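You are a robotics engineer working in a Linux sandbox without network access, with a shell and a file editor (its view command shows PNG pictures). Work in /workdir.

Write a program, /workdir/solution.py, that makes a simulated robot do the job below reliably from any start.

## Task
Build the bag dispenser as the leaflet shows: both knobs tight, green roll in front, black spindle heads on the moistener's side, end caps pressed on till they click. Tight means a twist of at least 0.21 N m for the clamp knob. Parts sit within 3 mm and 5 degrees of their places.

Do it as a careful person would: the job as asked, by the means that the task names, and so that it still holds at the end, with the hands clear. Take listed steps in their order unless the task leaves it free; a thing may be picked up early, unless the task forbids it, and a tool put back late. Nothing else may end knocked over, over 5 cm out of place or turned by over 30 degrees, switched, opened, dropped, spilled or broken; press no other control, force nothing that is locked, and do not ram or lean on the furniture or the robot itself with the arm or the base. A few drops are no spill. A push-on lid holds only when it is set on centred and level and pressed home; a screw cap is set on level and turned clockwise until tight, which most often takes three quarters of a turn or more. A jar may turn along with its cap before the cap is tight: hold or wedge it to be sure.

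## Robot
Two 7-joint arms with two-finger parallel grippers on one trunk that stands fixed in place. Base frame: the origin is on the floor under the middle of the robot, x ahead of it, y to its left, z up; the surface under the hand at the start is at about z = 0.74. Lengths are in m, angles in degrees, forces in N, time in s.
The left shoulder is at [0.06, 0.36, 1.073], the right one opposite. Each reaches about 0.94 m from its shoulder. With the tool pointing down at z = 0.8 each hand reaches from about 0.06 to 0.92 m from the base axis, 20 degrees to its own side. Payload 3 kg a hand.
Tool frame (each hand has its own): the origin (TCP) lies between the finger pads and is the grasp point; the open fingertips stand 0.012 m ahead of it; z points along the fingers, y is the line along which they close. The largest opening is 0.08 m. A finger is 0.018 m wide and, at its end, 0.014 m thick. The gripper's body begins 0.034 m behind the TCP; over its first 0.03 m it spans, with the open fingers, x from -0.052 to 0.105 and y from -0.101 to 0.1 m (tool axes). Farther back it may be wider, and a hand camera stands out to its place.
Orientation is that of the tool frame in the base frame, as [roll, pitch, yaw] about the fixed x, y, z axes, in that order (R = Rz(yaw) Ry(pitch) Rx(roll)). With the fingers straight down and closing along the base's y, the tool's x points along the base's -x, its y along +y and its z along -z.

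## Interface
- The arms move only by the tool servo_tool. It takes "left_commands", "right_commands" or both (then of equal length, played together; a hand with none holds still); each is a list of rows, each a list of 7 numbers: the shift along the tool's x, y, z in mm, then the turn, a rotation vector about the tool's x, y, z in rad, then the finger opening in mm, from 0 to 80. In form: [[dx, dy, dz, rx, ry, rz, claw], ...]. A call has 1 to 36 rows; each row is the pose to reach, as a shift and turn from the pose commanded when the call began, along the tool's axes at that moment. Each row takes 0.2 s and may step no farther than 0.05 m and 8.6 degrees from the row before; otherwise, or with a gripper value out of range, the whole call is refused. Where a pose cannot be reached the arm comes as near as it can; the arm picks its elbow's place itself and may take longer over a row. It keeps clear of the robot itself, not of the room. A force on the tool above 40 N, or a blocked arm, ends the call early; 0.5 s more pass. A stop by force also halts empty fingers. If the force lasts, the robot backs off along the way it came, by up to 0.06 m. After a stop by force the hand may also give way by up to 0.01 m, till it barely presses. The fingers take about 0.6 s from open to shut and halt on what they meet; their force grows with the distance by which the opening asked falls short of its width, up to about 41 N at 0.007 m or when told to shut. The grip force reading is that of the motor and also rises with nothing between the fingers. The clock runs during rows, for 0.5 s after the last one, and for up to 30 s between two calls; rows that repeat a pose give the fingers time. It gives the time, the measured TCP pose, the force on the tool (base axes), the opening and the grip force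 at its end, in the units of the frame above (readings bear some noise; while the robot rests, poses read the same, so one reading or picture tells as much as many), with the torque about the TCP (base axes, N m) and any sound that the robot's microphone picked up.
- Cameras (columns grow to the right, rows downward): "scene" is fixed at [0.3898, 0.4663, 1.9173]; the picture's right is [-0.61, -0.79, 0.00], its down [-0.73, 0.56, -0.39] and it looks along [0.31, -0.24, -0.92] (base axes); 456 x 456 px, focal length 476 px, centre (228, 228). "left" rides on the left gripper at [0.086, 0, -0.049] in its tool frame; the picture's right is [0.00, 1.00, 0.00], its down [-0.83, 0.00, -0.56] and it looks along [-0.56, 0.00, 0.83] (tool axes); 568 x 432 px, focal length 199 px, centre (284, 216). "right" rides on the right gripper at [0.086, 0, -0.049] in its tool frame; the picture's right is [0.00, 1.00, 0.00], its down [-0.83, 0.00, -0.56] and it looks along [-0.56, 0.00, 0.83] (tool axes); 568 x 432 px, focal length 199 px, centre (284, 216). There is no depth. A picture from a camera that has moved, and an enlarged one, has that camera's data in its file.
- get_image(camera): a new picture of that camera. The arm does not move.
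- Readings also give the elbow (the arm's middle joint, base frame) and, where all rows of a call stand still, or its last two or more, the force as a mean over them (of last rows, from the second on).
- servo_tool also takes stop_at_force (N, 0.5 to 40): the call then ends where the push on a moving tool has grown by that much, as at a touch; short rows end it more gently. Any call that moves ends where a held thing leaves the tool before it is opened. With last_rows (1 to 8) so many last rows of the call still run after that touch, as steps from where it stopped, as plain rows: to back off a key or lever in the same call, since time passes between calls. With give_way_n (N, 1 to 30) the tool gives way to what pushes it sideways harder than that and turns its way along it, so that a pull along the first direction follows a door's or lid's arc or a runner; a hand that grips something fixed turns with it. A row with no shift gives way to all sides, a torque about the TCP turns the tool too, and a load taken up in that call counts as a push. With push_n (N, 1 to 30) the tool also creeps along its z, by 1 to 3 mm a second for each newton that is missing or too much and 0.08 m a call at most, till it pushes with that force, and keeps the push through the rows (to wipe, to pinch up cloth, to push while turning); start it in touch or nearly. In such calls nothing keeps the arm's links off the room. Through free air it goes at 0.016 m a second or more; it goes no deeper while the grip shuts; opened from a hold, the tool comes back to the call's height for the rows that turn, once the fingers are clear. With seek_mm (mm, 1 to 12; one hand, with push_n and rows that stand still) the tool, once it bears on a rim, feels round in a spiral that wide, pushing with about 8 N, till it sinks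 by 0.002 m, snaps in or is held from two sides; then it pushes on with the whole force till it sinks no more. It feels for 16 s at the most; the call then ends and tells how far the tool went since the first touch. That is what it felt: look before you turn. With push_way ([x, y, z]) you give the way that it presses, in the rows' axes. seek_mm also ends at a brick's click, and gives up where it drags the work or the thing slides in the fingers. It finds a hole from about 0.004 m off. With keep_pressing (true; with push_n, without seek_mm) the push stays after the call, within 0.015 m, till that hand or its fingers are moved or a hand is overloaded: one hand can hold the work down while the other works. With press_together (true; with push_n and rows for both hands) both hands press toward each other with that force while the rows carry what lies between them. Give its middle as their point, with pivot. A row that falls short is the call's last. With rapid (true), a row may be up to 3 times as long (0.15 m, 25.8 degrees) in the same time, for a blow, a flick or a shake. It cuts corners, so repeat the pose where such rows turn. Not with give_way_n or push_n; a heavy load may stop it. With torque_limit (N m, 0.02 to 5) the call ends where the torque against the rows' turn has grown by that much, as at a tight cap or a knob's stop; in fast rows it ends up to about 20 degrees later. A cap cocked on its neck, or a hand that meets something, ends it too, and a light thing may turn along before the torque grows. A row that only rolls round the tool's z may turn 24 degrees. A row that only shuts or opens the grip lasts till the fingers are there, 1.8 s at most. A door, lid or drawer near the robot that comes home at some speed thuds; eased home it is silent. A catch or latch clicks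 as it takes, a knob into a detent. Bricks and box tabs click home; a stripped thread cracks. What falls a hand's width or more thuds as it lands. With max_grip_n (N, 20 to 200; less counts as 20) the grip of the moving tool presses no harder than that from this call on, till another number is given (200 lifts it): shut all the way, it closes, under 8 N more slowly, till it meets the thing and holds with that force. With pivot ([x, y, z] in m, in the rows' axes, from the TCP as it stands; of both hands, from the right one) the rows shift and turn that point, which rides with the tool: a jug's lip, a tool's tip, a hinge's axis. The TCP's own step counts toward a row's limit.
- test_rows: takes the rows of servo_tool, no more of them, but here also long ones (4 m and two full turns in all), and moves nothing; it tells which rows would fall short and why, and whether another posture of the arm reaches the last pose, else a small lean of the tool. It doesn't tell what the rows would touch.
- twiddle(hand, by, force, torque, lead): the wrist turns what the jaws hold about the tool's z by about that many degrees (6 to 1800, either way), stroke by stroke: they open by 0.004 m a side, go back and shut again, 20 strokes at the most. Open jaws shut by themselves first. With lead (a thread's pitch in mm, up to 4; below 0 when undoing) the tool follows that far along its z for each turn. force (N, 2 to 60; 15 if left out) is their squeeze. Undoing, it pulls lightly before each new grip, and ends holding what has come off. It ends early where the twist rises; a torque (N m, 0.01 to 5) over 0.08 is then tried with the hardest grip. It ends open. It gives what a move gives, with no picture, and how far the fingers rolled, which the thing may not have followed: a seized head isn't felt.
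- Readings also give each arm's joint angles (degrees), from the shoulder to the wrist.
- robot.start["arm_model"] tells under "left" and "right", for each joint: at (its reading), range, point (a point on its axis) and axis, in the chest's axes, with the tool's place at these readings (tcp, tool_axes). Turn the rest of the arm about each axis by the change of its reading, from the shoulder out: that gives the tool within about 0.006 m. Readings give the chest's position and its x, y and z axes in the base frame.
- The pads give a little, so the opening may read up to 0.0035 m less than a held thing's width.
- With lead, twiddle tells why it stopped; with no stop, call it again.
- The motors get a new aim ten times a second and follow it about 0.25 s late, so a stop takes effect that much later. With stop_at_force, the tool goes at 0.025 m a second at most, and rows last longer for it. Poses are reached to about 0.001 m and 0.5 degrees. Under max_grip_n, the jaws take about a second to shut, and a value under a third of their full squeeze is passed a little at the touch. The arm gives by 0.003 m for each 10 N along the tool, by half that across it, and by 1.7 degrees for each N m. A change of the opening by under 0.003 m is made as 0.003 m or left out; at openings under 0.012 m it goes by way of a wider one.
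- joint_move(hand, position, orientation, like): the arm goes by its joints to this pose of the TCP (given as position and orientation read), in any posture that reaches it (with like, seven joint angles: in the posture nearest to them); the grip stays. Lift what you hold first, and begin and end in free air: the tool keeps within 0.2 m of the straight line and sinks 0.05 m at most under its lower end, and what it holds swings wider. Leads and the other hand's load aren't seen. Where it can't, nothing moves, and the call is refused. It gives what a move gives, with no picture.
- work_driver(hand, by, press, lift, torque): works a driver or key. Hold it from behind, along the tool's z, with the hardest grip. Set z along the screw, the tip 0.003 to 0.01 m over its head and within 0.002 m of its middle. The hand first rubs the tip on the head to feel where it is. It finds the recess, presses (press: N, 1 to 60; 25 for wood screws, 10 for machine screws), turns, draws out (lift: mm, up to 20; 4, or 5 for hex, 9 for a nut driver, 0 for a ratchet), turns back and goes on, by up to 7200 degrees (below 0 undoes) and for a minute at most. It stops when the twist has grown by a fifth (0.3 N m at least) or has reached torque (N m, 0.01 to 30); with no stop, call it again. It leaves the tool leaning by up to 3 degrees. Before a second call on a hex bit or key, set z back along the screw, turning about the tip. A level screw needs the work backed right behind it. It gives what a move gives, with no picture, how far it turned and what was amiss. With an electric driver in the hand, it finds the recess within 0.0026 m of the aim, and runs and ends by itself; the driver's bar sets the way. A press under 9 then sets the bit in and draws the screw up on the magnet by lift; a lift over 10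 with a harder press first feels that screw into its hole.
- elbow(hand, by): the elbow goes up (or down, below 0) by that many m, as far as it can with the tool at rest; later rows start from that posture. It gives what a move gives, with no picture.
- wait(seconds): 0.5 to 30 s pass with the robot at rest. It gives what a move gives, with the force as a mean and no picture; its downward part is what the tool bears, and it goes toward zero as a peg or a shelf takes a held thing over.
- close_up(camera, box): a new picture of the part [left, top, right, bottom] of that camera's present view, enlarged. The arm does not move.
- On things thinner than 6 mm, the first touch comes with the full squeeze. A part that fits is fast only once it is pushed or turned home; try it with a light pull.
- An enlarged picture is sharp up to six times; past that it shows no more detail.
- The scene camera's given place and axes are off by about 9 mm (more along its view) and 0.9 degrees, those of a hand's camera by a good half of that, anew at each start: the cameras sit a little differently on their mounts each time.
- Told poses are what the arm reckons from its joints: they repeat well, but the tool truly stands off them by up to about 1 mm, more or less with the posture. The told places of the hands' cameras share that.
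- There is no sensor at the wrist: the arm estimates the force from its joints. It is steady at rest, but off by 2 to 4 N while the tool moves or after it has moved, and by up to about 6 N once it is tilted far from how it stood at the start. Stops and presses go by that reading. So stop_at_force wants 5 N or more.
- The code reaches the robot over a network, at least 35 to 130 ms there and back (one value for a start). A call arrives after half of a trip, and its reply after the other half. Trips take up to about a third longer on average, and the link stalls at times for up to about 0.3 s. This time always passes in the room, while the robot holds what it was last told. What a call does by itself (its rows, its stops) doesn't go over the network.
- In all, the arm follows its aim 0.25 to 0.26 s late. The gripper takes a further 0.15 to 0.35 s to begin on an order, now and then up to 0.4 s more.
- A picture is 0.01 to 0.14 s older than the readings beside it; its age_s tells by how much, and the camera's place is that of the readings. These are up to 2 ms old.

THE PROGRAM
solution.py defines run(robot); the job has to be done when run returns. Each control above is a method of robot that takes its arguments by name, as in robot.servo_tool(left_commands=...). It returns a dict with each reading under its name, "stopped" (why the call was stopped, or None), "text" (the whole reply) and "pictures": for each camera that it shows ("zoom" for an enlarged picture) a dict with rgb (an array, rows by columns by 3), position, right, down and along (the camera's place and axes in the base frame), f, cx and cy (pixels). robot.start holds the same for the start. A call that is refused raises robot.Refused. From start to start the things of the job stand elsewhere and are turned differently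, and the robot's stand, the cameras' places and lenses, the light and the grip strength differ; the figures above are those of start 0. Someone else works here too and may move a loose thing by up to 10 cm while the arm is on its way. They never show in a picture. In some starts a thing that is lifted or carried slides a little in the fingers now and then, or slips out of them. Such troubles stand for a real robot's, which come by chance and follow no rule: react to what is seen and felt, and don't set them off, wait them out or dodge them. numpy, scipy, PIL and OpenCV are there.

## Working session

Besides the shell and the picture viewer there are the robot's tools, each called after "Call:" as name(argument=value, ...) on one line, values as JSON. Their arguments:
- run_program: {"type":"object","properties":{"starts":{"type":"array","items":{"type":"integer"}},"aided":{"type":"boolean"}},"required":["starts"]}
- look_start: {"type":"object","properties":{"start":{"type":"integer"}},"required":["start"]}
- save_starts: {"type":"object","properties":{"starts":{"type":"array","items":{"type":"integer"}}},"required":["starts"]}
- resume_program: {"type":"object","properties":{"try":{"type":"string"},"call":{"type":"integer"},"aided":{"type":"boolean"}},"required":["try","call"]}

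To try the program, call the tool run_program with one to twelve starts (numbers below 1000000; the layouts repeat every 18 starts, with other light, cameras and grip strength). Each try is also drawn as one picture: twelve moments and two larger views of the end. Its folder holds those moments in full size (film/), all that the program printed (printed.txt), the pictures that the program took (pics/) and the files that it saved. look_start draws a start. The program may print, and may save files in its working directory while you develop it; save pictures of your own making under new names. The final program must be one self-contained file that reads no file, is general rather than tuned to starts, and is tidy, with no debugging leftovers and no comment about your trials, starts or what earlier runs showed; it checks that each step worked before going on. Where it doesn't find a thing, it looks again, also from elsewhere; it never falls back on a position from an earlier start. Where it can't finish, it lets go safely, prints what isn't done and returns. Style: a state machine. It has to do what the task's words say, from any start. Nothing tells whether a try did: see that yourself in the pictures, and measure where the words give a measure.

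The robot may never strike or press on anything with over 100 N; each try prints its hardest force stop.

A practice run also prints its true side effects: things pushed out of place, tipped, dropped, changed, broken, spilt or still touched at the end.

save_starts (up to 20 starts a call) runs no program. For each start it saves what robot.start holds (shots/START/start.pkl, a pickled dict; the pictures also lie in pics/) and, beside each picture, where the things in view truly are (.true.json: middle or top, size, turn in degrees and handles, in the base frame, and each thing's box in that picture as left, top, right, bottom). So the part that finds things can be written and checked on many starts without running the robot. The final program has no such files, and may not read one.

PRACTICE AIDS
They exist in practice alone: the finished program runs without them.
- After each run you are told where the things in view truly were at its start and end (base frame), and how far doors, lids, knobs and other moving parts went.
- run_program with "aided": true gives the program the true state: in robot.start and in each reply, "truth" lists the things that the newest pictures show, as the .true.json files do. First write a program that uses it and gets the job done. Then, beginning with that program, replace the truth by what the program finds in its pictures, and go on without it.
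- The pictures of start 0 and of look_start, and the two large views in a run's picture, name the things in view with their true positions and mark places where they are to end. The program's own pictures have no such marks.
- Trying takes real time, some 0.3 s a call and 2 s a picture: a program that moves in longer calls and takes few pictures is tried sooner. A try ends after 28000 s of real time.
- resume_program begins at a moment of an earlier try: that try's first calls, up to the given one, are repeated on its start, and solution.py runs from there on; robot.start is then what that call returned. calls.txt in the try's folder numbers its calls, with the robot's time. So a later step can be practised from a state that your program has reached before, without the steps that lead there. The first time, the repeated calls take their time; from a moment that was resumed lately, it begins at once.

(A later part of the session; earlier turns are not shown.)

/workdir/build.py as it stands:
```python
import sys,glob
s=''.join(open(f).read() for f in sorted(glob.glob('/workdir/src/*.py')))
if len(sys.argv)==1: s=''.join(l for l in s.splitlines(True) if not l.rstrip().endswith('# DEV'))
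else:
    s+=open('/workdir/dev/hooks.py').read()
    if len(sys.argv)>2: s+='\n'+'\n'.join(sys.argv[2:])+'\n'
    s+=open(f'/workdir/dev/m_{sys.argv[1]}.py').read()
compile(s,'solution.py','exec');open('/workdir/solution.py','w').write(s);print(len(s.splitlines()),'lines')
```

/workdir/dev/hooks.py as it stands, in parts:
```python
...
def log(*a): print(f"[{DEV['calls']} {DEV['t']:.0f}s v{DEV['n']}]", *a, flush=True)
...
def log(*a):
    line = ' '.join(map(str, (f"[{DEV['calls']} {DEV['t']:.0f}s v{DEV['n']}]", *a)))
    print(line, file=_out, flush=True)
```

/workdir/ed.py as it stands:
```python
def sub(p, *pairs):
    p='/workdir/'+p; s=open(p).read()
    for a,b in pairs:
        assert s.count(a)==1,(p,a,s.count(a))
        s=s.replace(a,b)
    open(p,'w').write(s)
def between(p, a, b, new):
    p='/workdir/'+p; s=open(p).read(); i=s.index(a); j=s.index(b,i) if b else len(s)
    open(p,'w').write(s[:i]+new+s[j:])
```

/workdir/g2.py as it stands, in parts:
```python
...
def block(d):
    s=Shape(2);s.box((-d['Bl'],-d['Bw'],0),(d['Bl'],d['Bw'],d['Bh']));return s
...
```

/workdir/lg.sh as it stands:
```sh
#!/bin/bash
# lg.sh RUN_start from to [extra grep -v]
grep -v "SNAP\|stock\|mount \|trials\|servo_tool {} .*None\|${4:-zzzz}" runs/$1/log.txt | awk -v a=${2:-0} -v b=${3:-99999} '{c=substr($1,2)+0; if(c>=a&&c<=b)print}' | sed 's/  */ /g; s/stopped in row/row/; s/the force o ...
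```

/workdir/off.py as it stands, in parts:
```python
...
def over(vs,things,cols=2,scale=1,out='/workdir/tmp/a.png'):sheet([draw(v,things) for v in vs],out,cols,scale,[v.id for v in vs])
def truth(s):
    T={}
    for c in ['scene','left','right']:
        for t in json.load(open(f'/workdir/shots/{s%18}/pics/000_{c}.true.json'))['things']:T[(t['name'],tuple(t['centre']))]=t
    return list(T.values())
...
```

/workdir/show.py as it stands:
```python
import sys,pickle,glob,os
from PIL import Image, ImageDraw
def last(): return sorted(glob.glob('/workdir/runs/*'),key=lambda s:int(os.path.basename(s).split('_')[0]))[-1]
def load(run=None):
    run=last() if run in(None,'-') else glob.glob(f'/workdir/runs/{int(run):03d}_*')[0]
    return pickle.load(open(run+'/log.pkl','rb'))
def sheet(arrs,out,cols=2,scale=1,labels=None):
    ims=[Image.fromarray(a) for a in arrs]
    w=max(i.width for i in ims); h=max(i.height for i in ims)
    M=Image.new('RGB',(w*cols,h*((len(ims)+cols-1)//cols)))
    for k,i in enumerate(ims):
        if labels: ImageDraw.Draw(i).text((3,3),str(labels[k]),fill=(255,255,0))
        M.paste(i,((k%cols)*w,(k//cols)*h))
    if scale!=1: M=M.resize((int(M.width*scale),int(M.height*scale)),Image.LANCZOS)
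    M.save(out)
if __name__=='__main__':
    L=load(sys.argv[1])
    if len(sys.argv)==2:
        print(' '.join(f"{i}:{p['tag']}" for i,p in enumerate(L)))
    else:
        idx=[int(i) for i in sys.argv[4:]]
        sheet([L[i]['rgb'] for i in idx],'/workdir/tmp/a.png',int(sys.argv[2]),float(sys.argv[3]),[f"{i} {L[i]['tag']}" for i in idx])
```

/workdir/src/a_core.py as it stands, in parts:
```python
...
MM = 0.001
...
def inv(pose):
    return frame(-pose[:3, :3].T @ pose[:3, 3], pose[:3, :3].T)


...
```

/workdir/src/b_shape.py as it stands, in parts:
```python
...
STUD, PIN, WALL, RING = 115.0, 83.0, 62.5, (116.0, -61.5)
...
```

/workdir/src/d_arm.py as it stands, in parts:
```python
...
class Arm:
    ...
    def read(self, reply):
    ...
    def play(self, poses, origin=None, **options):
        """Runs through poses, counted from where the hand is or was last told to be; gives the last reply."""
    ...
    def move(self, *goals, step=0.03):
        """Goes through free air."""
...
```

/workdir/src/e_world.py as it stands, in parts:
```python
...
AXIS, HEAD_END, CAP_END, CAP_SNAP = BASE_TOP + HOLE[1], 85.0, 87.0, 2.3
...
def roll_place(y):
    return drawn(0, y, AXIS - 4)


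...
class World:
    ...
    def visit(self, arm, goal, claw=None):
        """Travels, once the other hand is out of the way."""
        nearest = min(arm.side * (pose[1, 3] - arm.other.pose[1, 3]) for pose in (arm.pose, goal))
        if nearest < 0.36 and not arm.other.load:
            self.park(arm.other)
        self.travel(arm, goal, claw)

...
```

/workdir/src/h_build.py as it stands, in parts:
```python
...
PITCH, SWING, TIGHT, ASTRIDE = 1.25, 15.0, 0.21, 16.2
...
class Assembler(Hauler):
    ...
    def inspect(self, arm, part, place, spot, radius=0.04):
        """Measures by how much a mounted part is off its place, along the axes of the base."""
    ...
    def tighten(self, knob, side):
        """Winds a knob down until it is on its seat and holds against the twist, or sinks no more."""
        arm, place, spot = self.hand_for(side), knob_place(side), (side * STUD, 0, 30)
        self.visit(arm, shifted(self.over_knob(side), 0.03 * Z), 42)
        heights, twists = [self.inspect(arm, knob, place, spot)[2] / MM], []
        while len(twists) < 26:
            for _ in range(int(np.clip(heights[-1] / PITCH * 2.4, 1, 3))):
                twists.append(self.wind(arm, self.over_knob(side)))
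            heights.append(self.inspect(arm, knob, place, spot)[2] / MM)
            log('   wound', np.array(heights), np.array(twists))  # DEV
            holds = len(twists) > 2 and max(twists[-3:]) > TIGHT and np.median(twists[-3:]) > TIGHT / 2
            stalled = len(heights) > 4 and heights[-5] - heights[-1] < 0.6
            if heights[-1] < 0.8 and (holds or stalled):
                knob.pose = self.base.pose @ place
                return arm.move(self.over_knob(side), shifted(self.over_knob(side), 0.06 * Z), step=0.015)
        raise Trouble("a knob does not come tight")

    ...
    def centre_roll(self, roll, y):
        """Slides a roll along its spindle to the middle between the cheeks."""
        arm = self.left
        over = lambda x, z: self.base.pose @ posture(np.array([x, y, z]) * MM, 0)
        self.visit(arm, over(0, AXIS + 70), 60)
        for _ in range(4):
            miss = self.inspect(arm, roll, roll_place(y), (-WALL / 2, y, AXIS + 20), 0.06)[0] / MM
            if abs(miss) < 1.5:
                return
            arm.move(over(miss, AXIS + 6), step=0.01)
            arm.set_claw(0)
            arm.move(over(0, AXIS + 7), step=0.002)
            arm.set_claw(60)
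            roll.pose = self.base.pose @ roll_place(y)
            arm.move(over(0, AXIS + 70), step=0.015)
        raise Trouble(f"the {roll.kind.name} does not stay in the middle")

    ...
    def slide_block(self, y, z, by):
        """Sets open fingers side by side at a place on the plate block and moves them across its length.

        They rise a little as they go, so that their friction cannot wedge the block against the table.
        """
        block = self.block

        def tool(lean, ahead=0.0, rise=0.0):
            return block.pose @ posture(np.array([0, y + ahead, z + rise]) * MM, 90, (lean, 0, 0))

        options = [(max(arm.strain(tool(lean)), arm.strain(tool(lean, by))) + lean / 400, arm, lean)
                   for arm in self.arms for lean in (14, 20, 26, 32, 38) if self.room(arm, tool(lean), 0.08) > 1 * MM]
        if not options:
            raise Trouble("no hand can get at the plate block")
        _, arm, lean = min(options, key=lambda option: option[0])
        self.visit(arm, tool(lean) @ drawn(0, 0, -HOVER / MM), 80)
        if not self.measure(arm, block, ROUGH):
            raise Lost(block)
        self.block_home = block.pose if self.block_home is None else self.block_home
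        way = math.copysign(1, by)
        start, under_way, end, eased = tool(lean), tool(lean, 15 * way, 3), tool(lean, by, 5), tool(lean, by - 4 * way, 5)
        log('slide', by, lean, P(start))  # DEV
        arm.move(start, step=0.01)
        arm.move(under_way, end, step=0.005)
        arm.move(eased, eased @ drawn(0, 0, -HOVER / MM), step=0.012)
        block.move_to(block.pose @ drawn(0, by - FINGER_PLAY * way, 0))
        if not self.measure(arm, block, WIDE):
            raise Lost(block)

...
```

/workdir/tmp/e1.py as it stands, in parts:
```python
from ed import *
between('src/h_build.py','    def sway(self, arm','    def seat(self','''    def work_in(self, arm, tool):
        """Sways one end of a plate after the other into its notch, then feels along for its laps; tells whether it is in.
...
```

View /workdir/tmp/a.png

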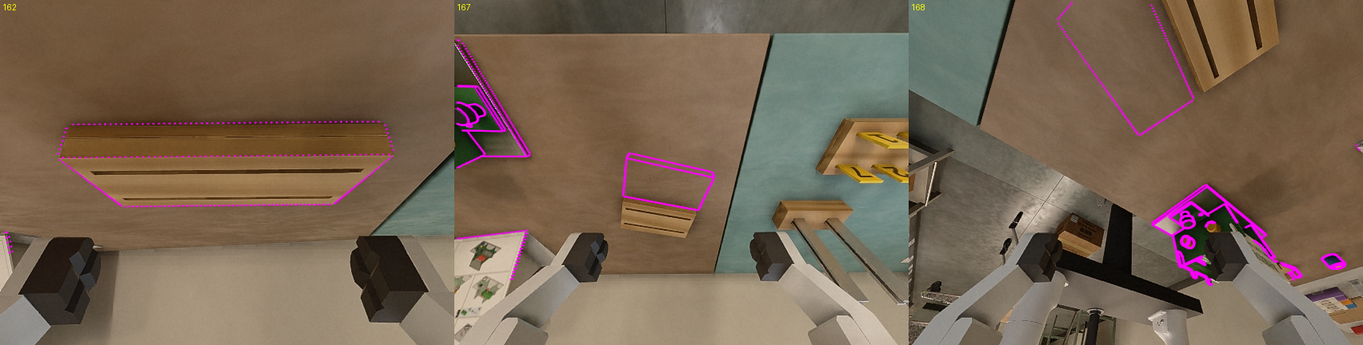

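```bash
cd /workdir && PYTHONPATH=.:$PYTHONPATH python3 - <<'EOF'
from ed import *
sub('src/h_build.py',('''        start, under_way, end, eased = tool(lean), tool(lean, 15 * way, 3), tool(lean, by, 5), tool(lean, by - 4 * way, 5)
''','''        start, under_way, end = tool(lean), tool(lean, 15 * way, 3), tool(lean, by, 5)
'''),
('''        arm.move(under_way, end, step=0.005)
''','''        arm.play(arm.between(start, under_way, 0.005) + arm.between(under_way, end, 0.005), stop_at_force=25)
        by = (inv(block.pose) @ arm.pose)[1, 3] / MM - y
        eased = tool(lean, by - 4 * way, 5)
'''))
EOF
python3 - <<'EOF'
import re,glob
for d in sorted(glob.glob('/workdir/runs/059*')+glob.glob('/workdir/runs/053*')):
    L=open(d+'/log.txt').read().replace('\n ',' ').splitlines();W=[l for l in L if 'wound' in l]
    g=re.findall(r' w 28\.\d ([\d.]+)',' '.join(L))
    last=[a for a,b in zip(W,W[1:]+['']) if len(b)<len(a)]
    for l in last:
        h,t=re.findall(r'\[([^\]]*)\]',l)[1:3];print(d[-12:],g[:1],'h',h.split()[-4:],'t',t.split()[-6:],len(t.split()))
EOF
```

```text
053_start108 ['39.0'] h ['0.18', '-0.37', '-0.51', '-0.57'] t ['-0.07', '-0.03', '-0.04', '-0.01', '0.43', '0.44'] 16
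053_start108 ['39.0'] h ['1.42', '0.27', '-0.01', '-0.05'] t ['-0.02', '-0.02', '-0.01', '0.02', '0.28', '0.25'] 16
053_start111 ['28.4'] h ['1.04', '0.38', '-0.19', '-0.29'] t ['0.01', '0.02', '-0.01', '0.01', '0.13', '0.26'] 15
053_start111 ['28.4'] h ['1.35', '0.23', '-0.', '0.01'] t ['-0.02', '-0.04', '-0.01', '-0.08', '0.19', '0.25'] 16
053_start112 ['43.6'] h ['-0.39', '-0.37', '-0.37', '-0.33'] t ['-0.04', '0.', '-0.01', '-0.08', '0.16', '-0.14'] 18
053_start112 ['43.6'] h ['2.67', '1.05', '-0.08', '-0.37'] t ['-0.1', '-0.03', '0.01', '0.16', '0.02', '0.25'] 15
053_start114 ['43.8'] h ['-0.24', '-0.34', '-0.45', '-0.48'] t ['-0.04', '-0.06', '0.04', '0.3', '-0.02', '0.32'] 17
053_start114 ['43.8'] h ['0.45', '-0.16', '-0.4', '-0.43'] t ['-0.02', '-0.02', '0.', '-0.02', '0.32', '0.42'] 16
053_start115 ['35.4'] h ['0.15', '-0.37', '-0.69', '-0.79'] t ['-0.03', '-0.01', '-0.03', '-0.03', '0.37', '0.28'] 16
053_start115 ['35.4'] h ['1.5', '0.42', '0.14', '0.14'] t ['-0.02', '-0.06', '0.04', '-0.03', '0.22', '0.16'] 16
059_start116 ['34.9'] h ['0.32', '-0.17', '-0.36', '-0.28'] t ['-0.04', '-0.03', '-0.04', '0.02', '0.45', '0.31'] 16
059_start116 ['34.9'] h ['1.43', '0.44', '0.12', '0.02'] t ['-0.03', '-0.01', '0.03', '0.09', '0.35', '0.28'] 16
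059_start117 ['38.7'] h ['0.22', '-0.33', '-0.55', '-0.49'] t ['-0.02', '0.08', '-0.02', '0.01', '0.53', '0.32'] 16
059_start117 ['38.7'] h ['1.18', '0.11', '-0.11', '-0.15'] t ['-0.01', '-0.11', '-0.03', '-0.03', '0.23', '0.24'] 16
059_start118 ['32.6'] h ['1.08', '0.01', '-0.44', '-0.53'] t ['-0.03', '-0.02', '-0.03', '0.01', '0.34', '0.27'] 16
059_start118 ['32.6'] h ['-0.08', '-0.24', '-0.2', '-0.19'] t ['-0.03', '0.04', '0.18', '0.19', '0.16', '0.24'] 18
059_start119 ['37.7'] h ['0.28', '-0.33', '-0.61', '-0.61'] t ['-0.03', '-0.02', '-0.04', '0.06', '0.28', '0.48'] 16
059_start119 ['37.7'] h ['1.08', '0.02', '-0.37', '-0.43'] t ['0.03', '-0.03', '0.09', '0.', '0.46', '0.33'] 16
059_start120 ['40.7'] h ['0.88', '0.44', '0.03', '-0.23'] t ['-0.03', '-0.02', '-0.02', '0.11', '-0.05', '0.33'] 15
059_start120 ['40.7'] h ['1.15', '-0.02', '-0.09', '-0.14'] t ['-0.03', '-0.04', '0.01', '-0.03', '0.22', '0.3'] 16
059_start121 ['36.1'] h ['0.29', '-0.32', '-0.58', '-0.61'] t ['-0.14', '-0.05', '-0.03', '0.01', '0.28', '0.27'] 16
059_start121 ['36.1'] h ['1.21', '0.11', '-0.08', '-0.07'] t ['0.01', '-0.07', '0.01', '0.02', '0.22', '0.29'] 16
```

```bash
cd /workdir && PYTHONPATH=.:$PYTHONPATH python3 - <<'EOF'
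from ed import *
sub('src/h_build.py',('holds = len(twists) > 2 and max(twists[-3:]) > TIGHT and np.median(twists[-3:]) > TIGHT / 2','holds = len(twists) > 2 and np.median(twists[-3:]) > TIGHT'))
EOF
cat > fin.sh <<'EOF'
#!/bin/bash
for d in runs/$1_*; do echo -n "${d#*start}: "; grep -a "final\|cap True\|cap False" $d/log.txt | sed 's/^\[[^]]*\]//; s/final//; s/\(\.[0-9]\)[0-9]*/\1/g; s/ roll//; s/end //; s/ plate//; s/ bar//; s/  */ /g; s/\[ /[/g; s/ \]/]/g; s/ 0\.[0-9] \[/[/' | tr -d '\n'; echo; done
EOF
chmod +x fin.sh; ./fin.sh 059
```

```text
116:  cap True -0.4 cap True -1.5 cheek[-0.5 0.1 0.4] cheek[0.0 -0.4 0.1] knob[-0.1 0.1 -0.2] knob[0.4 -0.1 -0.3] red[-0.3 -1.5 1.8] spindle[0.5 -0.0 -0.8] cap[0.0 -1.1 2.6] green[0.5 -0.3 0.2] spindle[0.1 -0.0 -0.1] cap[-0.7 -0.0 3.0] notice[0.0 -0.0 -0.0] tongue[0.7 1.2 0.4] moistener[-0.1 -0.5 -0.2]
117:  cap True 0.5 cap True -0.8 cheek[0.1 0.6 0.0] cheek[-0.5 -0.3 -0.5] knob[-0.0 -0.2 -0.3] knob[-0.1 -0.1 -0.5] red[0.9 -0.5 0.0] spindle[1.1 0.2 -1.8] cap[0.8 -0.7 0.9] green[-1.3 0.5 1.9] spindle[0.2 0.1 -0.6] cap[-0.8 -0.4 1.0] notice[-0.9 0.7 -0.6] tongue[-0.0 -0.2 0.2] moistener[0.7 -0.9 -0.0]
118:  cap True -0.5 cap True -0.9 cheek[-0.2 0.6 0.2] cheek[-0.1 -0.3 -0.0] knob[0.0 0.0 -0.7] knob[0.2 -0.1 -0.4] red[0.8 -1.1 0.1] spindle[0.4 0.2 -0.7] cap[0.0 -1.0 1.6] green[-1.2 0.6 2.0] spindle[0.0 -0.5 -0.2] cap[-0.3 -0.4 1.5] notice[-0.6 0.2 -0.1] tongue[-0.8 0.0 0.3] moistener[0.3 -0.6 0.0]
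119:  cap True -0.1 cap True -0.9 cheek[-0.0 0.5 0.3] cheek[-0.1 -0.1 -0.1] knob[-0.3 -0.3 -0.0] knob[0.3 -0.2 -0.4] red[2.4 -0.8 0.3] spindle[0.8 0.4 -1.0] cap[0.4 -0.7 2.4] green[-0.6 0.3 2.0] spindle[0.3 -0.5 -0.4] cap[-0.4 -0.1 2.2] notice[-0.6 0.1 -0.6] tongue[0.5 0.2 0.3] moistener[0.2 -0.2 0.2]
120:  cap True -0.2 cap True -1.9 cheek[-0.1 0.6 -0.3] cheek[-0.3 -0.3 -0.3] knob[-0.4 0.2 -0.0] knob[0.2 -0.1 -0.6] red[0.8 -0.8 0.] spindle[0.6 0.2 -1.] cap[0.1 -1.2 1.3] green[0.8 -0.0 1.1] spindle[-0.2 -0.0 0.1] cap[-1.6 -0.1 1.0] notice[1.1 -0.1 0.1] tongue[-0.7 -0.0 0.2] moistener[0.6 -0.8 0.4]
121:  cap True -0.2 cap True -0.8 cheek[-0.2 0.6 0.0] cheek[-0.1 -0.6 -0.2] knob[-0.5 -0.3 0.2] knob[0.2 -0.2 -0.8] red[1.3 -1.7 0.6] spindle[0.8 0.8 -1.1] cap[0.1 -1.5 2.1] green[-0.6 0.1 1.4] spindle[0.2 -0.2 -0.3] cap[-0.4 -0.7 1.8] notice[0.2 0.2 -0.2] tongue[-0.6 0.1 0.1] moistener[0.2 -0.7 -0.1]
```

```bash
cd /workdir && python3 -c "
from off import *
print([ (t['name'],t['size']) for t in truth(0) if 'roll' in t['name'] or 'cap' in t['name'] or 'cheek' in t['name']])"; W=130 ./lg.sh 059_start119 0 9999 | grep -a -A7 "cap True" | tail -7;  W=130 ./lg.sh 059_start119 0 9999 | grep -a "final cheek" | head -1
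```

```text
[('dispenser cheek', [0.084, 0.166, 0.085]), ('dispenser cheek', [0.084, 0.166, 0.085]), ('green produce roll', [0.051, 0.051, 0.112]), ('roll spindle', [0.024, 0.024, 0.166]), ('red produce roll', [0.051, 0.051, 0.112]), ('roll spindle', [0.024, 0.024, 0.166]), ('end cap', [0.022, 0.022, 0.02]), ('end cap', [0.022, 0.022, 0.02])]
[591 1247s v162] sight base 0.73 [0.2 -0.07 0.34] [0.28 -0.04 0.04] red roll 0.84 [-1.42 -0.05 2.67] [0. -0.03 0.2 ]
[598 1256s v164] sight base 0.72 [-0.02 0.25 0.02] [0.32 -0.02 -0.01] red roll 0.82 [0.41 0.23 1.97] [0. 0.4 0.11]
[601 1258s v166] sight base 0.75 [-0.61 -0.84 0.1 ] [-0.01 0.09 -0.21] green roll 0.85 [-1.2 -0.2 2.51] [0. 0.11 0.18]
[601 1258s v166] STATE PLATES
[603 1264s v167] measure left plate block 0.94 [0.25 1.22 0. ] [0. 0. 0.17]
[603 1264s v167] slide -75.0 20 [858.3 467.5 778. ] [180. 20. 158.8]
[607 1273s v168] measure left plate block 0.94 [-1.02 9.57 0. ] [0. 0. 0.15]
[706 1459s v196] final cheek 0.54 [-0.03 0.55 0.36]
```

```bash
cd /workdir && python3 off.py 59.119 2 1.1 162 163 194 195
```

```text
(no output)
```

View /workdir/tmp/a.png

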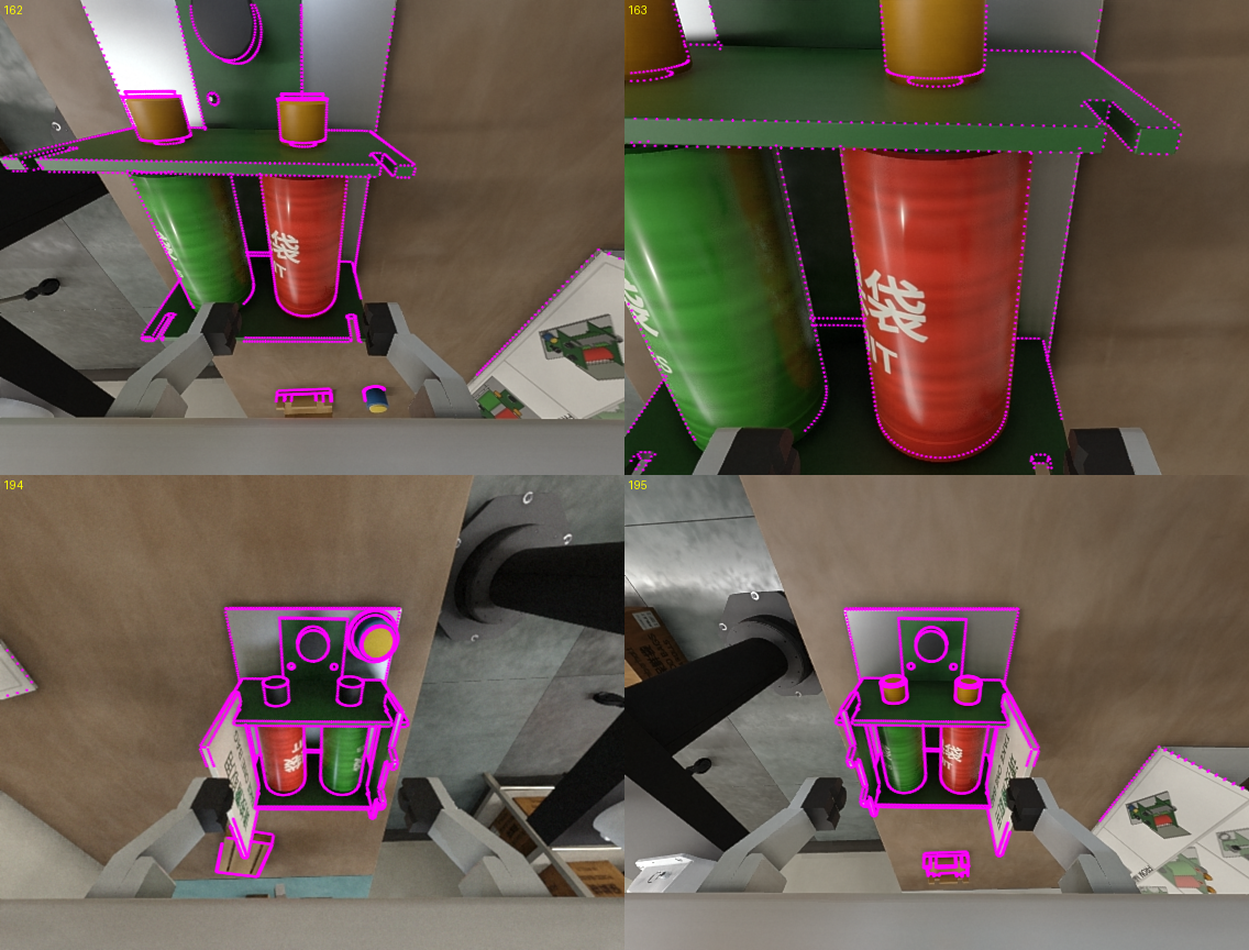

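```bash
cd /workdir && PYTHONPATH=.:$PYTHONPATH python3 - <<'EOF'
from ed import *
sub('src/h_build.py',('''        """Slides a roll along its spindle to the middle between the cheeks."""''','''        """Slides a roll along its spindle to the middle between the cheeks; the camera looks straight down on its end."""'''),
('''        self.visit(arm, over(0, AXIS + 70), 60)
        for _ in range(4):
            miss = self.inspect(arm, roll, roll_place(y), (-WALL / 2, y, AXIS + 20), 0.06)[0] / MM
            if abs(miss) < 1.5:
                return
            arm.move(over(miss, AXIS + 6), step=0.01)
''','''        for _ in range(4):
            self.visit(arm, over(35, AXIS + 70), 60)
            miss = self.inspect(arm, roll, roll_place(y), (-40, y, AXIS + 20), 0.045)[0] / MM
            if abs(miss) < 1.2:
                return
            arm.move(over(miss, AXIS + 60), over(miss, AXIS + 6), step=0.01)
'''),
('''            arm.move(over(0, AXIS + 70), step=0.015)
        raise''','''            arm.move(over(0, AXIS + 70), step=0.015)
        raise'''))
EOF
OMP_NUM_THREADS=1 python3 kin.py 3 12 14 16 | cut -c1-200; python3 build.py full
```

```text
3 OK  12s sim 785 hauls 20 takes 13 {} {'room turn_cheek': 8, 'room thread': 1} set()
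12 OK  6s sim 589 hauls 4 takes 13 {} {'room turn_cheek': 8, 'room thread': 1} set()
14 OK  17s sim 915 hauls 30 takes 13 {} {'room sink': 1, 'room turn_cheek': 8, 'room thread': 1} set()
16 OK  9s sim 671 hauls 10 takes 14 {'red': 1} {'room turn_cheek': 8, 'room thread': 1} set()
2448 lines
```

Call:
run_program(starts=[122,123,124,125,109,110])

```text
start 122: the program ran to its end; ended at 1984 s after 965 calls; force stops 0; side effects: none; picture: runs/060_start122/film.png
truly, at the start (base frame, m): dispenser base middle [0.802, 0.014, 0.754], turned 95.0 degrees; dispenser cheek middle [0.878, -0.238, 0.782], turned 86.0 degrees; dispenser cheek middle [0.849, 0.282, 0.782], turned 9.0 degrees; green produce roll middle [0.637, 0.27, 0.765], turned 160.0 degrees; roll spindle middle [0.643, -0.357, 0.766], turned -144.0 degrees; red produce roll middle [0.723, 0.32, 0.765], turned -180.0 degrees; roll spindle middle [0.693, -0.324, 0.766], turned -144.0 degrees; tongue bar middle [0.792, 0.487, 0.771], turned -91.0 degrees; notice plate middle [0.848, 0.486, 0.785], turned -91.0 degrees; finger moistener middle [0.849, -0.366, 0.756], turned -75.0 degrees; clamp knob middle [0.599, -0.126, 0.755], turned -95.0 degrees; clamp knob middle [0.678, -0.172, 0.755], turned -87.0 degrees; end cap middle [0.647, 0.502, 0.751], turned -152.0 degrees; end cap middle [0.628, 0.459, 0.751], turned -175.0 degrees; spindle rest middle [0.661, -0.33, 0.754], turned -56.0 degrees
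truly, at the end (base frame, m): dispenser base middle [0.665, 0.037, 0.754], turned -89.0 degrees; dispenser cheek middle [0.666, -0.054, 0.79], turned -90.0 degrees; dispenser cheek middle [0.664, 0.128, 0.79], turned 90.0 degrees; green produce roll middle [0.629, 0.037, 0.792], turned -179.0 degrees; roll spindle middle [0.629, 0.034, 0.795], turned -178.0 degrees; red produce roll middle [0.701, 0.038, 0.792], turned 1.0 degrees; roll spindle middle [0.701, 0.033, 0.795], turned -179.0 degrees; tongue bar middle [0.593, 0.037, 0.828], turned -89.0 degrees; notice plate middle [0.738, 0.036, 0.842], turned -89.0 degrees; finger moistener middle [0.605, -0.079, 0.764], turned -29.0 degrees; clamp knob middle [0.667, -0.078, 0.768], turned -115.0 degrees; clamp knob middle [0.664, 0.152, 0.768], turned -137.0 degrees; end cap middle [0.628, 0.113, 0.795], turned 2.0 degrees; end cap middle [0.7, 0.112, 0.795], turned 2.0 degrees; bread bag roll middle [0.674, -0.687, 0.762], turned 0.0 degrees; spindle rest middle [0.661, -0.33, 0.754], turned -57.0 degrees
The dispenser is built.

start 123: the program ran to its end; ended at 1563 s after 741 calls; force stops 0; side effects: none; picture: runs/060_start123/film.png
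truly, at the start (base frame, m): dispenser base middle [0.761, 0.071, 0.754], turned -179.0 degrees; dispenser cheek middle [0.69, -0.113, 0.782], turned -64.0 degrees; dispenser cheek middle [0.881, 0.225, 0.782], turned 88.0 degrees; green produce roll middle [0.635, 0.328, 0.765], turned -174.0 degrees; roll spindle middle [0.635, -0.393, 0.766], turned 173.0 degrees; red produce roll middle [0.723, 0.322, 0.765], turned 179.0 degrees; roll spindle middle [0.694, -0.403, 0.766], turned 173.0 degrees; tongue bar middle [0.808, 0.389, 0.771], turned -103.0 degrees; notice plate middle [0.863, 0.376, 0.785], turned -103.0 degrees; finger moistener middle [0.829, -0.451, 0.756], turned -42.0 degrees; clamp knob middle [0.647, -0.226, 0.755], turned -17.0 degrees; clamp knob middle [0.786, -0.275, 0.755], turned -103.0 degrees; end cap middle [0.68, 0.467, 0.751], turned 177.0 degrees; end cap middle [0.673, 0.417, 0.751], turned 168.0 degrees; spindle rest middle [0.666, -0.386, 0.754], turned -99.0 degrees; leaflet middle [1.025, -0.29, 0.873], turned -77.0 degrees
truly, at the end (base frame, m): dispenser base middle [0.66, 0.02, 0.754], turned -88.0 degrees; dispenser cheek middle [0.657, 0.111, 0.79], turned 91.0 degrees; dispenser cheek middle [0.663, -0.071, 0.79], turned -89.0 degrees; green produce roll middle [0.624, 0.02, 0.792], turned 2.0 degrees; roll spindle middle [0.696, 0.019, 0.795], turned -178.0 degrees; red produce roll middle [0.696, 0.02, 0.792], turned 2.0 degrees; roll spindle middle [0.624, 0.017, 0.795], turned -177.0 degrees; tongue bar middle [0.588, 0.018, 0.828], turned -88.0 degrees; notice plate middle [0.732, 0.022, 0.842], turned -88.0 degrees; finger moistener middle [0.603, -0.098, 0.764], turned -25.0 degrees; clamp knob middle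 [0.664, -0.095, 0.768], turned -19.0 degrees; clamp knob middle [0.656, 0.135, 0.768], turned -135.0 degrees; end cap middle [0.621, 0.096, 0.795], turned 3.0 degrees; end cap middle [0.693, 0.097, 0.795], turned 9.0 degrees; spindle rest middle [0.666, -0.386, 0.754], turned -99.0 degrees; bread bag roll middle [0.674, -0.737, 0.762], turned 0.0 degrees
The dispenser is built.

start 124: the program ran to its end; ended at 1578 s after 769 calls; force stops 0; side effects: none; picture: runs/060_start124/film.png
truly, at the start (base frame, m): dispenser base middle [0.793, 0.034, 0.754], turned -10.0 degrees; dispenser cheek middle [0.846, -0.181, 0.782], turned 96.0 degrees; dispenser cheek middle [0.928, 0.228, 0.782], turned -74.0 degrees; green produce roll middle [0.593, 0.34, 0.765], turned 177.0 degrees; roll spindle middle [0.609, -0.274, 0.766], turned 177.0 degrees; red produce roll middle [0.784, 0.277, 0.765], turned -173.0 degrees; roll spindle middle [0.669, -0.28, 0.766], turned 177.0 degrees; tongue bar middle [0.86, 0.486, 0.771], turned -55.0 degrees; notice plate middle [0.905, 0.518, 0.785], turned -55.0 degrees; finger moistener middle [0.792, -0.306, 0.756], turned -42.0 degrees; clamp knob middle [0.605, -0.057, 0.755], turned 5.0 degrees; clamp knob middle [0.699, -0.161, 0.755], turned -97.0 degrees; end cap middle [0.586, 0.443, 0.751], turned 165.0 degrees; end cap middle [0.659, 0.544, 0.751], turned 178.0 degrees; spindle rest middle [0.64, -0.265, 0.754], turned -95.0 degrees
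truly, at the end (base frame, m): dispenser base middle [0.646, 0.124, 0.754], turned -90.0 degrees; dispenser cheek middle [0.646, 0.215, 0.79], turned 89.0 degrees; dispenser cheek middle [0.646, 0.033, 0.79], turned -91.0 degrees; green produce roll middle [0.61, 0.123, 0.792], turned 0.0 degrees; roll spindle middle [0.61, 0.121, 0.795], turned -179.0 degrees; red produce roll middle [0.682, 0.124, 0.792], turned 0.0 degrees; roll spindle middle [0.682, 0.121, 0.795], turned 1.0 degrees; tongue bar middle [0.574, 0.125, 0.828], turned -89.0 degrees; notice plate middle [0.718, 0.123, 0.842], turned -89.0 degrees; finger moistener middle [0.585, 0.008, 0.764], turned -26.0 degrees; clamp knob middle [0.646, 0.009, 0.768], turned -13.0 degrees; clamp knob middle [0.645, 0.239, 0.768], turned -129.0 degrees; end cap middle [0.609, 0.2, 0.795], turned 179.0 degrees; end cap middle [0.682, 0.2, 0.795], turned 1.0 degrees; bread bag roll middle [0.674, -0.637, 0.762], turned 0.0 degrees; snack bag roll middle [0.674, -0.712, 0.762], turned 0.0 degrees
While trying to set the cheeks on the base: the cheek is not where it was thought to be.
The dispenser is built.

start 125: the program ran to its end; ended at 1598 s after 759 calls; force stops 0; side effects: none; picture: runs/060_start125/film.png
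truly, at the start (base frame, m): dispenser base middle [0.722, 0.026, 0.754], turned -12.0 degrees; dispenser cheek middle [0.851, -0.202, 0.782], turned 22.0 degrees; dispenser cheek middle [0.874, 0.224, 0.782], turned 84.0 degrees; green produce roll middle [0.635, 0.375, 0.765], turned 176.0 degrees; roll spindle middle [0.646, -0.336, 0.766], turned -169.0 degrees; red produce roll middle [0.639, 0.243, 0.765], turned 142.0 degrees; roll spindle middle [0.705, -0.327, 0.766], turned -169.0 degrees; tongue bar middle [0.893, 0.451, 0.771], turned -106.0 degrees; notice plate middle [0.947, 0.436, 0.785], turned -106.0 degrees; finger moistener middle [0.867, -0.367, 0.756], turned -154.0 degrees; clamp knob middle [0.608, -0.197, 0.755], turned -72.0 degrees; clamp knob middle [0.714, -0.135, 0.755], turned -92.0 degrees; end cap middle [0.782, 0.439, 0.751], turned 160.0 degrees; end cap middle [0.725, 0.475, 0.751], turned -172.0 degrees; spindle rest middle [0.674, -0.32, 0.754], turned -81.0 degrees
truly, at the end (base frame, m): dispenser base middle [0.654, 0.135, 0.754], turned -92.0 degrees; dispenser cheek middle [0.651, 0.044, 0.79], turned -94.0 degrees; dispenser cheek middle [0.658, 0.226, 0.79], turned 87.0 degrees; green produce roll middle [0.618, 0.138, 0.792], turned 178.0 degrees; roll spindle middle [0.618, 0.133, 0.795], turned 178.0 degrees; red produce roll middle [0.691, 0.134, 0.792], turned -2.0 degrees; tongue bar middle [0.582, 0.138, 0.828], turned -92.0 degrees; notice plate middle [0.726, 0.131, 0.842], turned -92.0 degrees; finger moistener middle [0.588, 0.022, 0.764], turned -97.0 degrees; clamp knob middle [0.659, 0.25, 0.768], turned -73.0 degrees; clamp knob middle [0.649, 0.02, 0.768], turned -96.0 degrees; end cap middle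 [0.621, 0.212, 0.795], turned 177.0 degrees; end cap middle [0.693, 0.209, 0.795], turned -2.0 degrees; bread bag roll middle [0.674, -0.687, 0.762], turned 0.0 degrees; spindle rest middle [0.674, -0.32, 0.754], turned -81.0 degrees; snack bag roll middle [0.674, -0.762, 0.762], turned 0.0 degrees
While trying to screw both knobs tight: the knob is not where it was thought to be.
The dispenser is built.

start 109: the program ran to its end; ended at 2141 s after 969 calls; force stops 1, the hardest at 40 N; side effects: none; picture: runs/060_start109/film.png
truly, at the start (base frame, m): dispenser base middle [0.703, 0.084, 0.754], turned 57.0 degrees; dispenser cheek middle [0.834, -0.138, 0.782], turned -90.0 degrees; dispenser cheek middle [0.923, 0.15, 0.782], turned -3.0 degrees; green produce roll middle [0.622, 0.349, 0.765], turned 150.0 degrees; roll spindle middle [0.673, -0.312, 0.766], turned 177.0 degrees; red produce roll middle [0.727, 0.343, 0.765], turned 170.0 degrees; roll spindle middle [0.732, -0.317, 0.766], turned 177.0 degrees; tongue bar middle [0.825, 0.456, 0.771], turned -97.0 degrees; notice plate middle [0.881, 0.449, 0.785], turned -97.0 degrees; finger moistener middle [0.843, -0.246, 0.756], turned 41.0 degrees; clamp knob middle [0.67, -0.179, 0.755], turned 97.0 degrees; clamp knob middle [0.679, -0.119, 0.755], turned -100.0 degrees; end cap middle [0.759, 0.434, 0.751], turned -173.0 degrees; end cap middle [0.722, 0.531, 0.751], turned -169.0 degrees; spindle rest middle [0.703, -0.302, 0.754], turned -95.0 degrees; plate block middle [0.853, 0.452, 0.75], turned -97.0 degrees
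truly, at the end (base frame, m): dispenser base middle [0.652, 0.076, 0.754], turned -85.0 degrees; dispenser cheek middle [0.661, -0.015, 0.79], turned -86.0 degrees; dispenser cheek middle [0.644, 0.167, 0.79], turned 95.0 degrees; green produce roll middle [0.618, 0.072, 0.792], turned 6.0 degrees; roll spindle middle [0.689, 0.075, 0.795], turned -174.0 degrees; red produce roll middle [0.689, 0.077, 0.792], turned -174.0 degrees; roll spindle middle [0.617, 0.071, 0.795], turned -172.0 degrees; tongue bar middle [0.825, 0.456, 0.771], turned -97.0 degrees; notice plate middle [0.881, 0.449, 0.785], turned -97.0 degrees; finger moistener middle [0.843, -0.246, 0.756], turned 41.0 degrees; clamp knob middle [0.642, 0.19, 0.768], turned 55.0 degrees; clamp knob middle [0.663, -0.039, 0.768], turned -97.0 degrees; end cap middle [0.677, 0.274, 0.751], turned 55.0 degrees; end cap middle [0.681, 0.154, 0.795], turned -174.0 degrees; bread bag roll middle [0.674, -0.637, 0.762], turned 0.0 degrees; snack bag roll middle [0.674, -0.712, 0.762], turned 0.0 degrees
While trying to press the end caps on: the end cap has slipped in the fingers.
While trying to press the end caps on: something is in the left hand's way.
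While trying to clear the hands: the left hand did not get there: stopped in row 13 (left hand): the force on the tool passed its limit at 40 N (the readings are from after the stop); the commanded pose is now the measured one.
While trying to find all the parts: not found: base.
While trying to find all the parts: not found: base.
While trying to find all the parts: not found: base.
While trying to find all the parts: not found: base.
While trying to find all the parts: not found: base.
While trying to find all the parts: not found: base.
While trying to find all the parts: not found: base.
While trying to find all the parts: not found: base.
Not done: press the end caps on; set the notice plate and the tongue bar in their notches; put the moistener in its ring; check the finished dispenser.

start 110: the program ran to its end; ended at 1491 s after 718 calls; force stops 0; side effects: none; picture: runs/060_start110/film.png
truly, at the start (base frame, m): dispenser base middle [0.773, 0.158, 0.754], turned 156.0 degrees; dispenser cheek middle [0.839, -0.091, 0.782], turned 33.0 degrees; dispenser cheek middle [0.885, 0.379, 0.782], turned 103.0 degrees; green produce roll middle [0.612, 0.482, 0.765], turned -172.0 degrees; roll spindle middle [0.615, -0.215, 0.766], turned 166.0 degrees; red produce roll middle [0.695, 0.429, 0.765], turned -171.0 degrees; roll spindle middle [0.673, -0.232, 0.766], turned 166.0 degrees; tongue bar middle [0.877, 0.579, 0.771], turned -117.0 degrees; notice plate middle [0.926, 0.553, 0.785], turned -117.0 degrees; finger moistener middle [0.84, -0.246, 0.756], turned 35.0 degrees; clamp knob middle [0.648, -0.069, 0.755], turned -74.0 degrees; clamp knob middle [0.724, -0.11, 0.755], turned -86.0 degrees; end cap middle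 [0.764, 0.504, 0.751], turned -140.0 degrees; end cap middle [0.65, 0.607, 0.751], turned 156.0 degrees; spindle rest middle [0.647, -0.212, 0.754], turned -106.0 degrees
truly, at the end (base frame, m): dispenser base middle [0.649, 0.141, 0.754], turned -88.0 degrees; dispenser cheek middle [0.652, 0.05, 0.79], turned -89.0 degrees; dispenser cheek middle [0.647, 0.232, 0.79], turned 91.0 degrees; green produce roll middle [0.612, 0.141, 0.792], turned -178.0 degrees; roll spindle middle [0.685, 0.139, 0.795], turned 2.0 degrees; red produce roll middle [0.686, 0.141, 0.792], turned -178.0 degrees; roll spindle middle [0.613, 0.137, 0.795], turned -178.0 degrees; tongue bar middle [0.577, 0.141, 0.828], turned -88.0 degrees; notice plate middle [0.721, 0.141, 0.842], turned -88.0 degrees; finger moistener middle [0.59, 0.023, 0.764], turned 84.0 degrees; clamp knob middle [0.653, 0.026, 0.768], turned -93.0 degrees; clamp knob middle [0.646, 0.256, 0.768], turned -134.0 degrees; end cap middle [0.682, 0.218, 0.795], turned -179.0 degrees; end cap middle [0.61, 0.216, 0.795], turned -179.0 degrees; bread bag roll middle [0.674, -0.587, 0.762], turned 0.0 degrees; snack bag roll middle [0.674, -0.662, 0.762], turned 0.0 degrees
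The dispenser is built.
```

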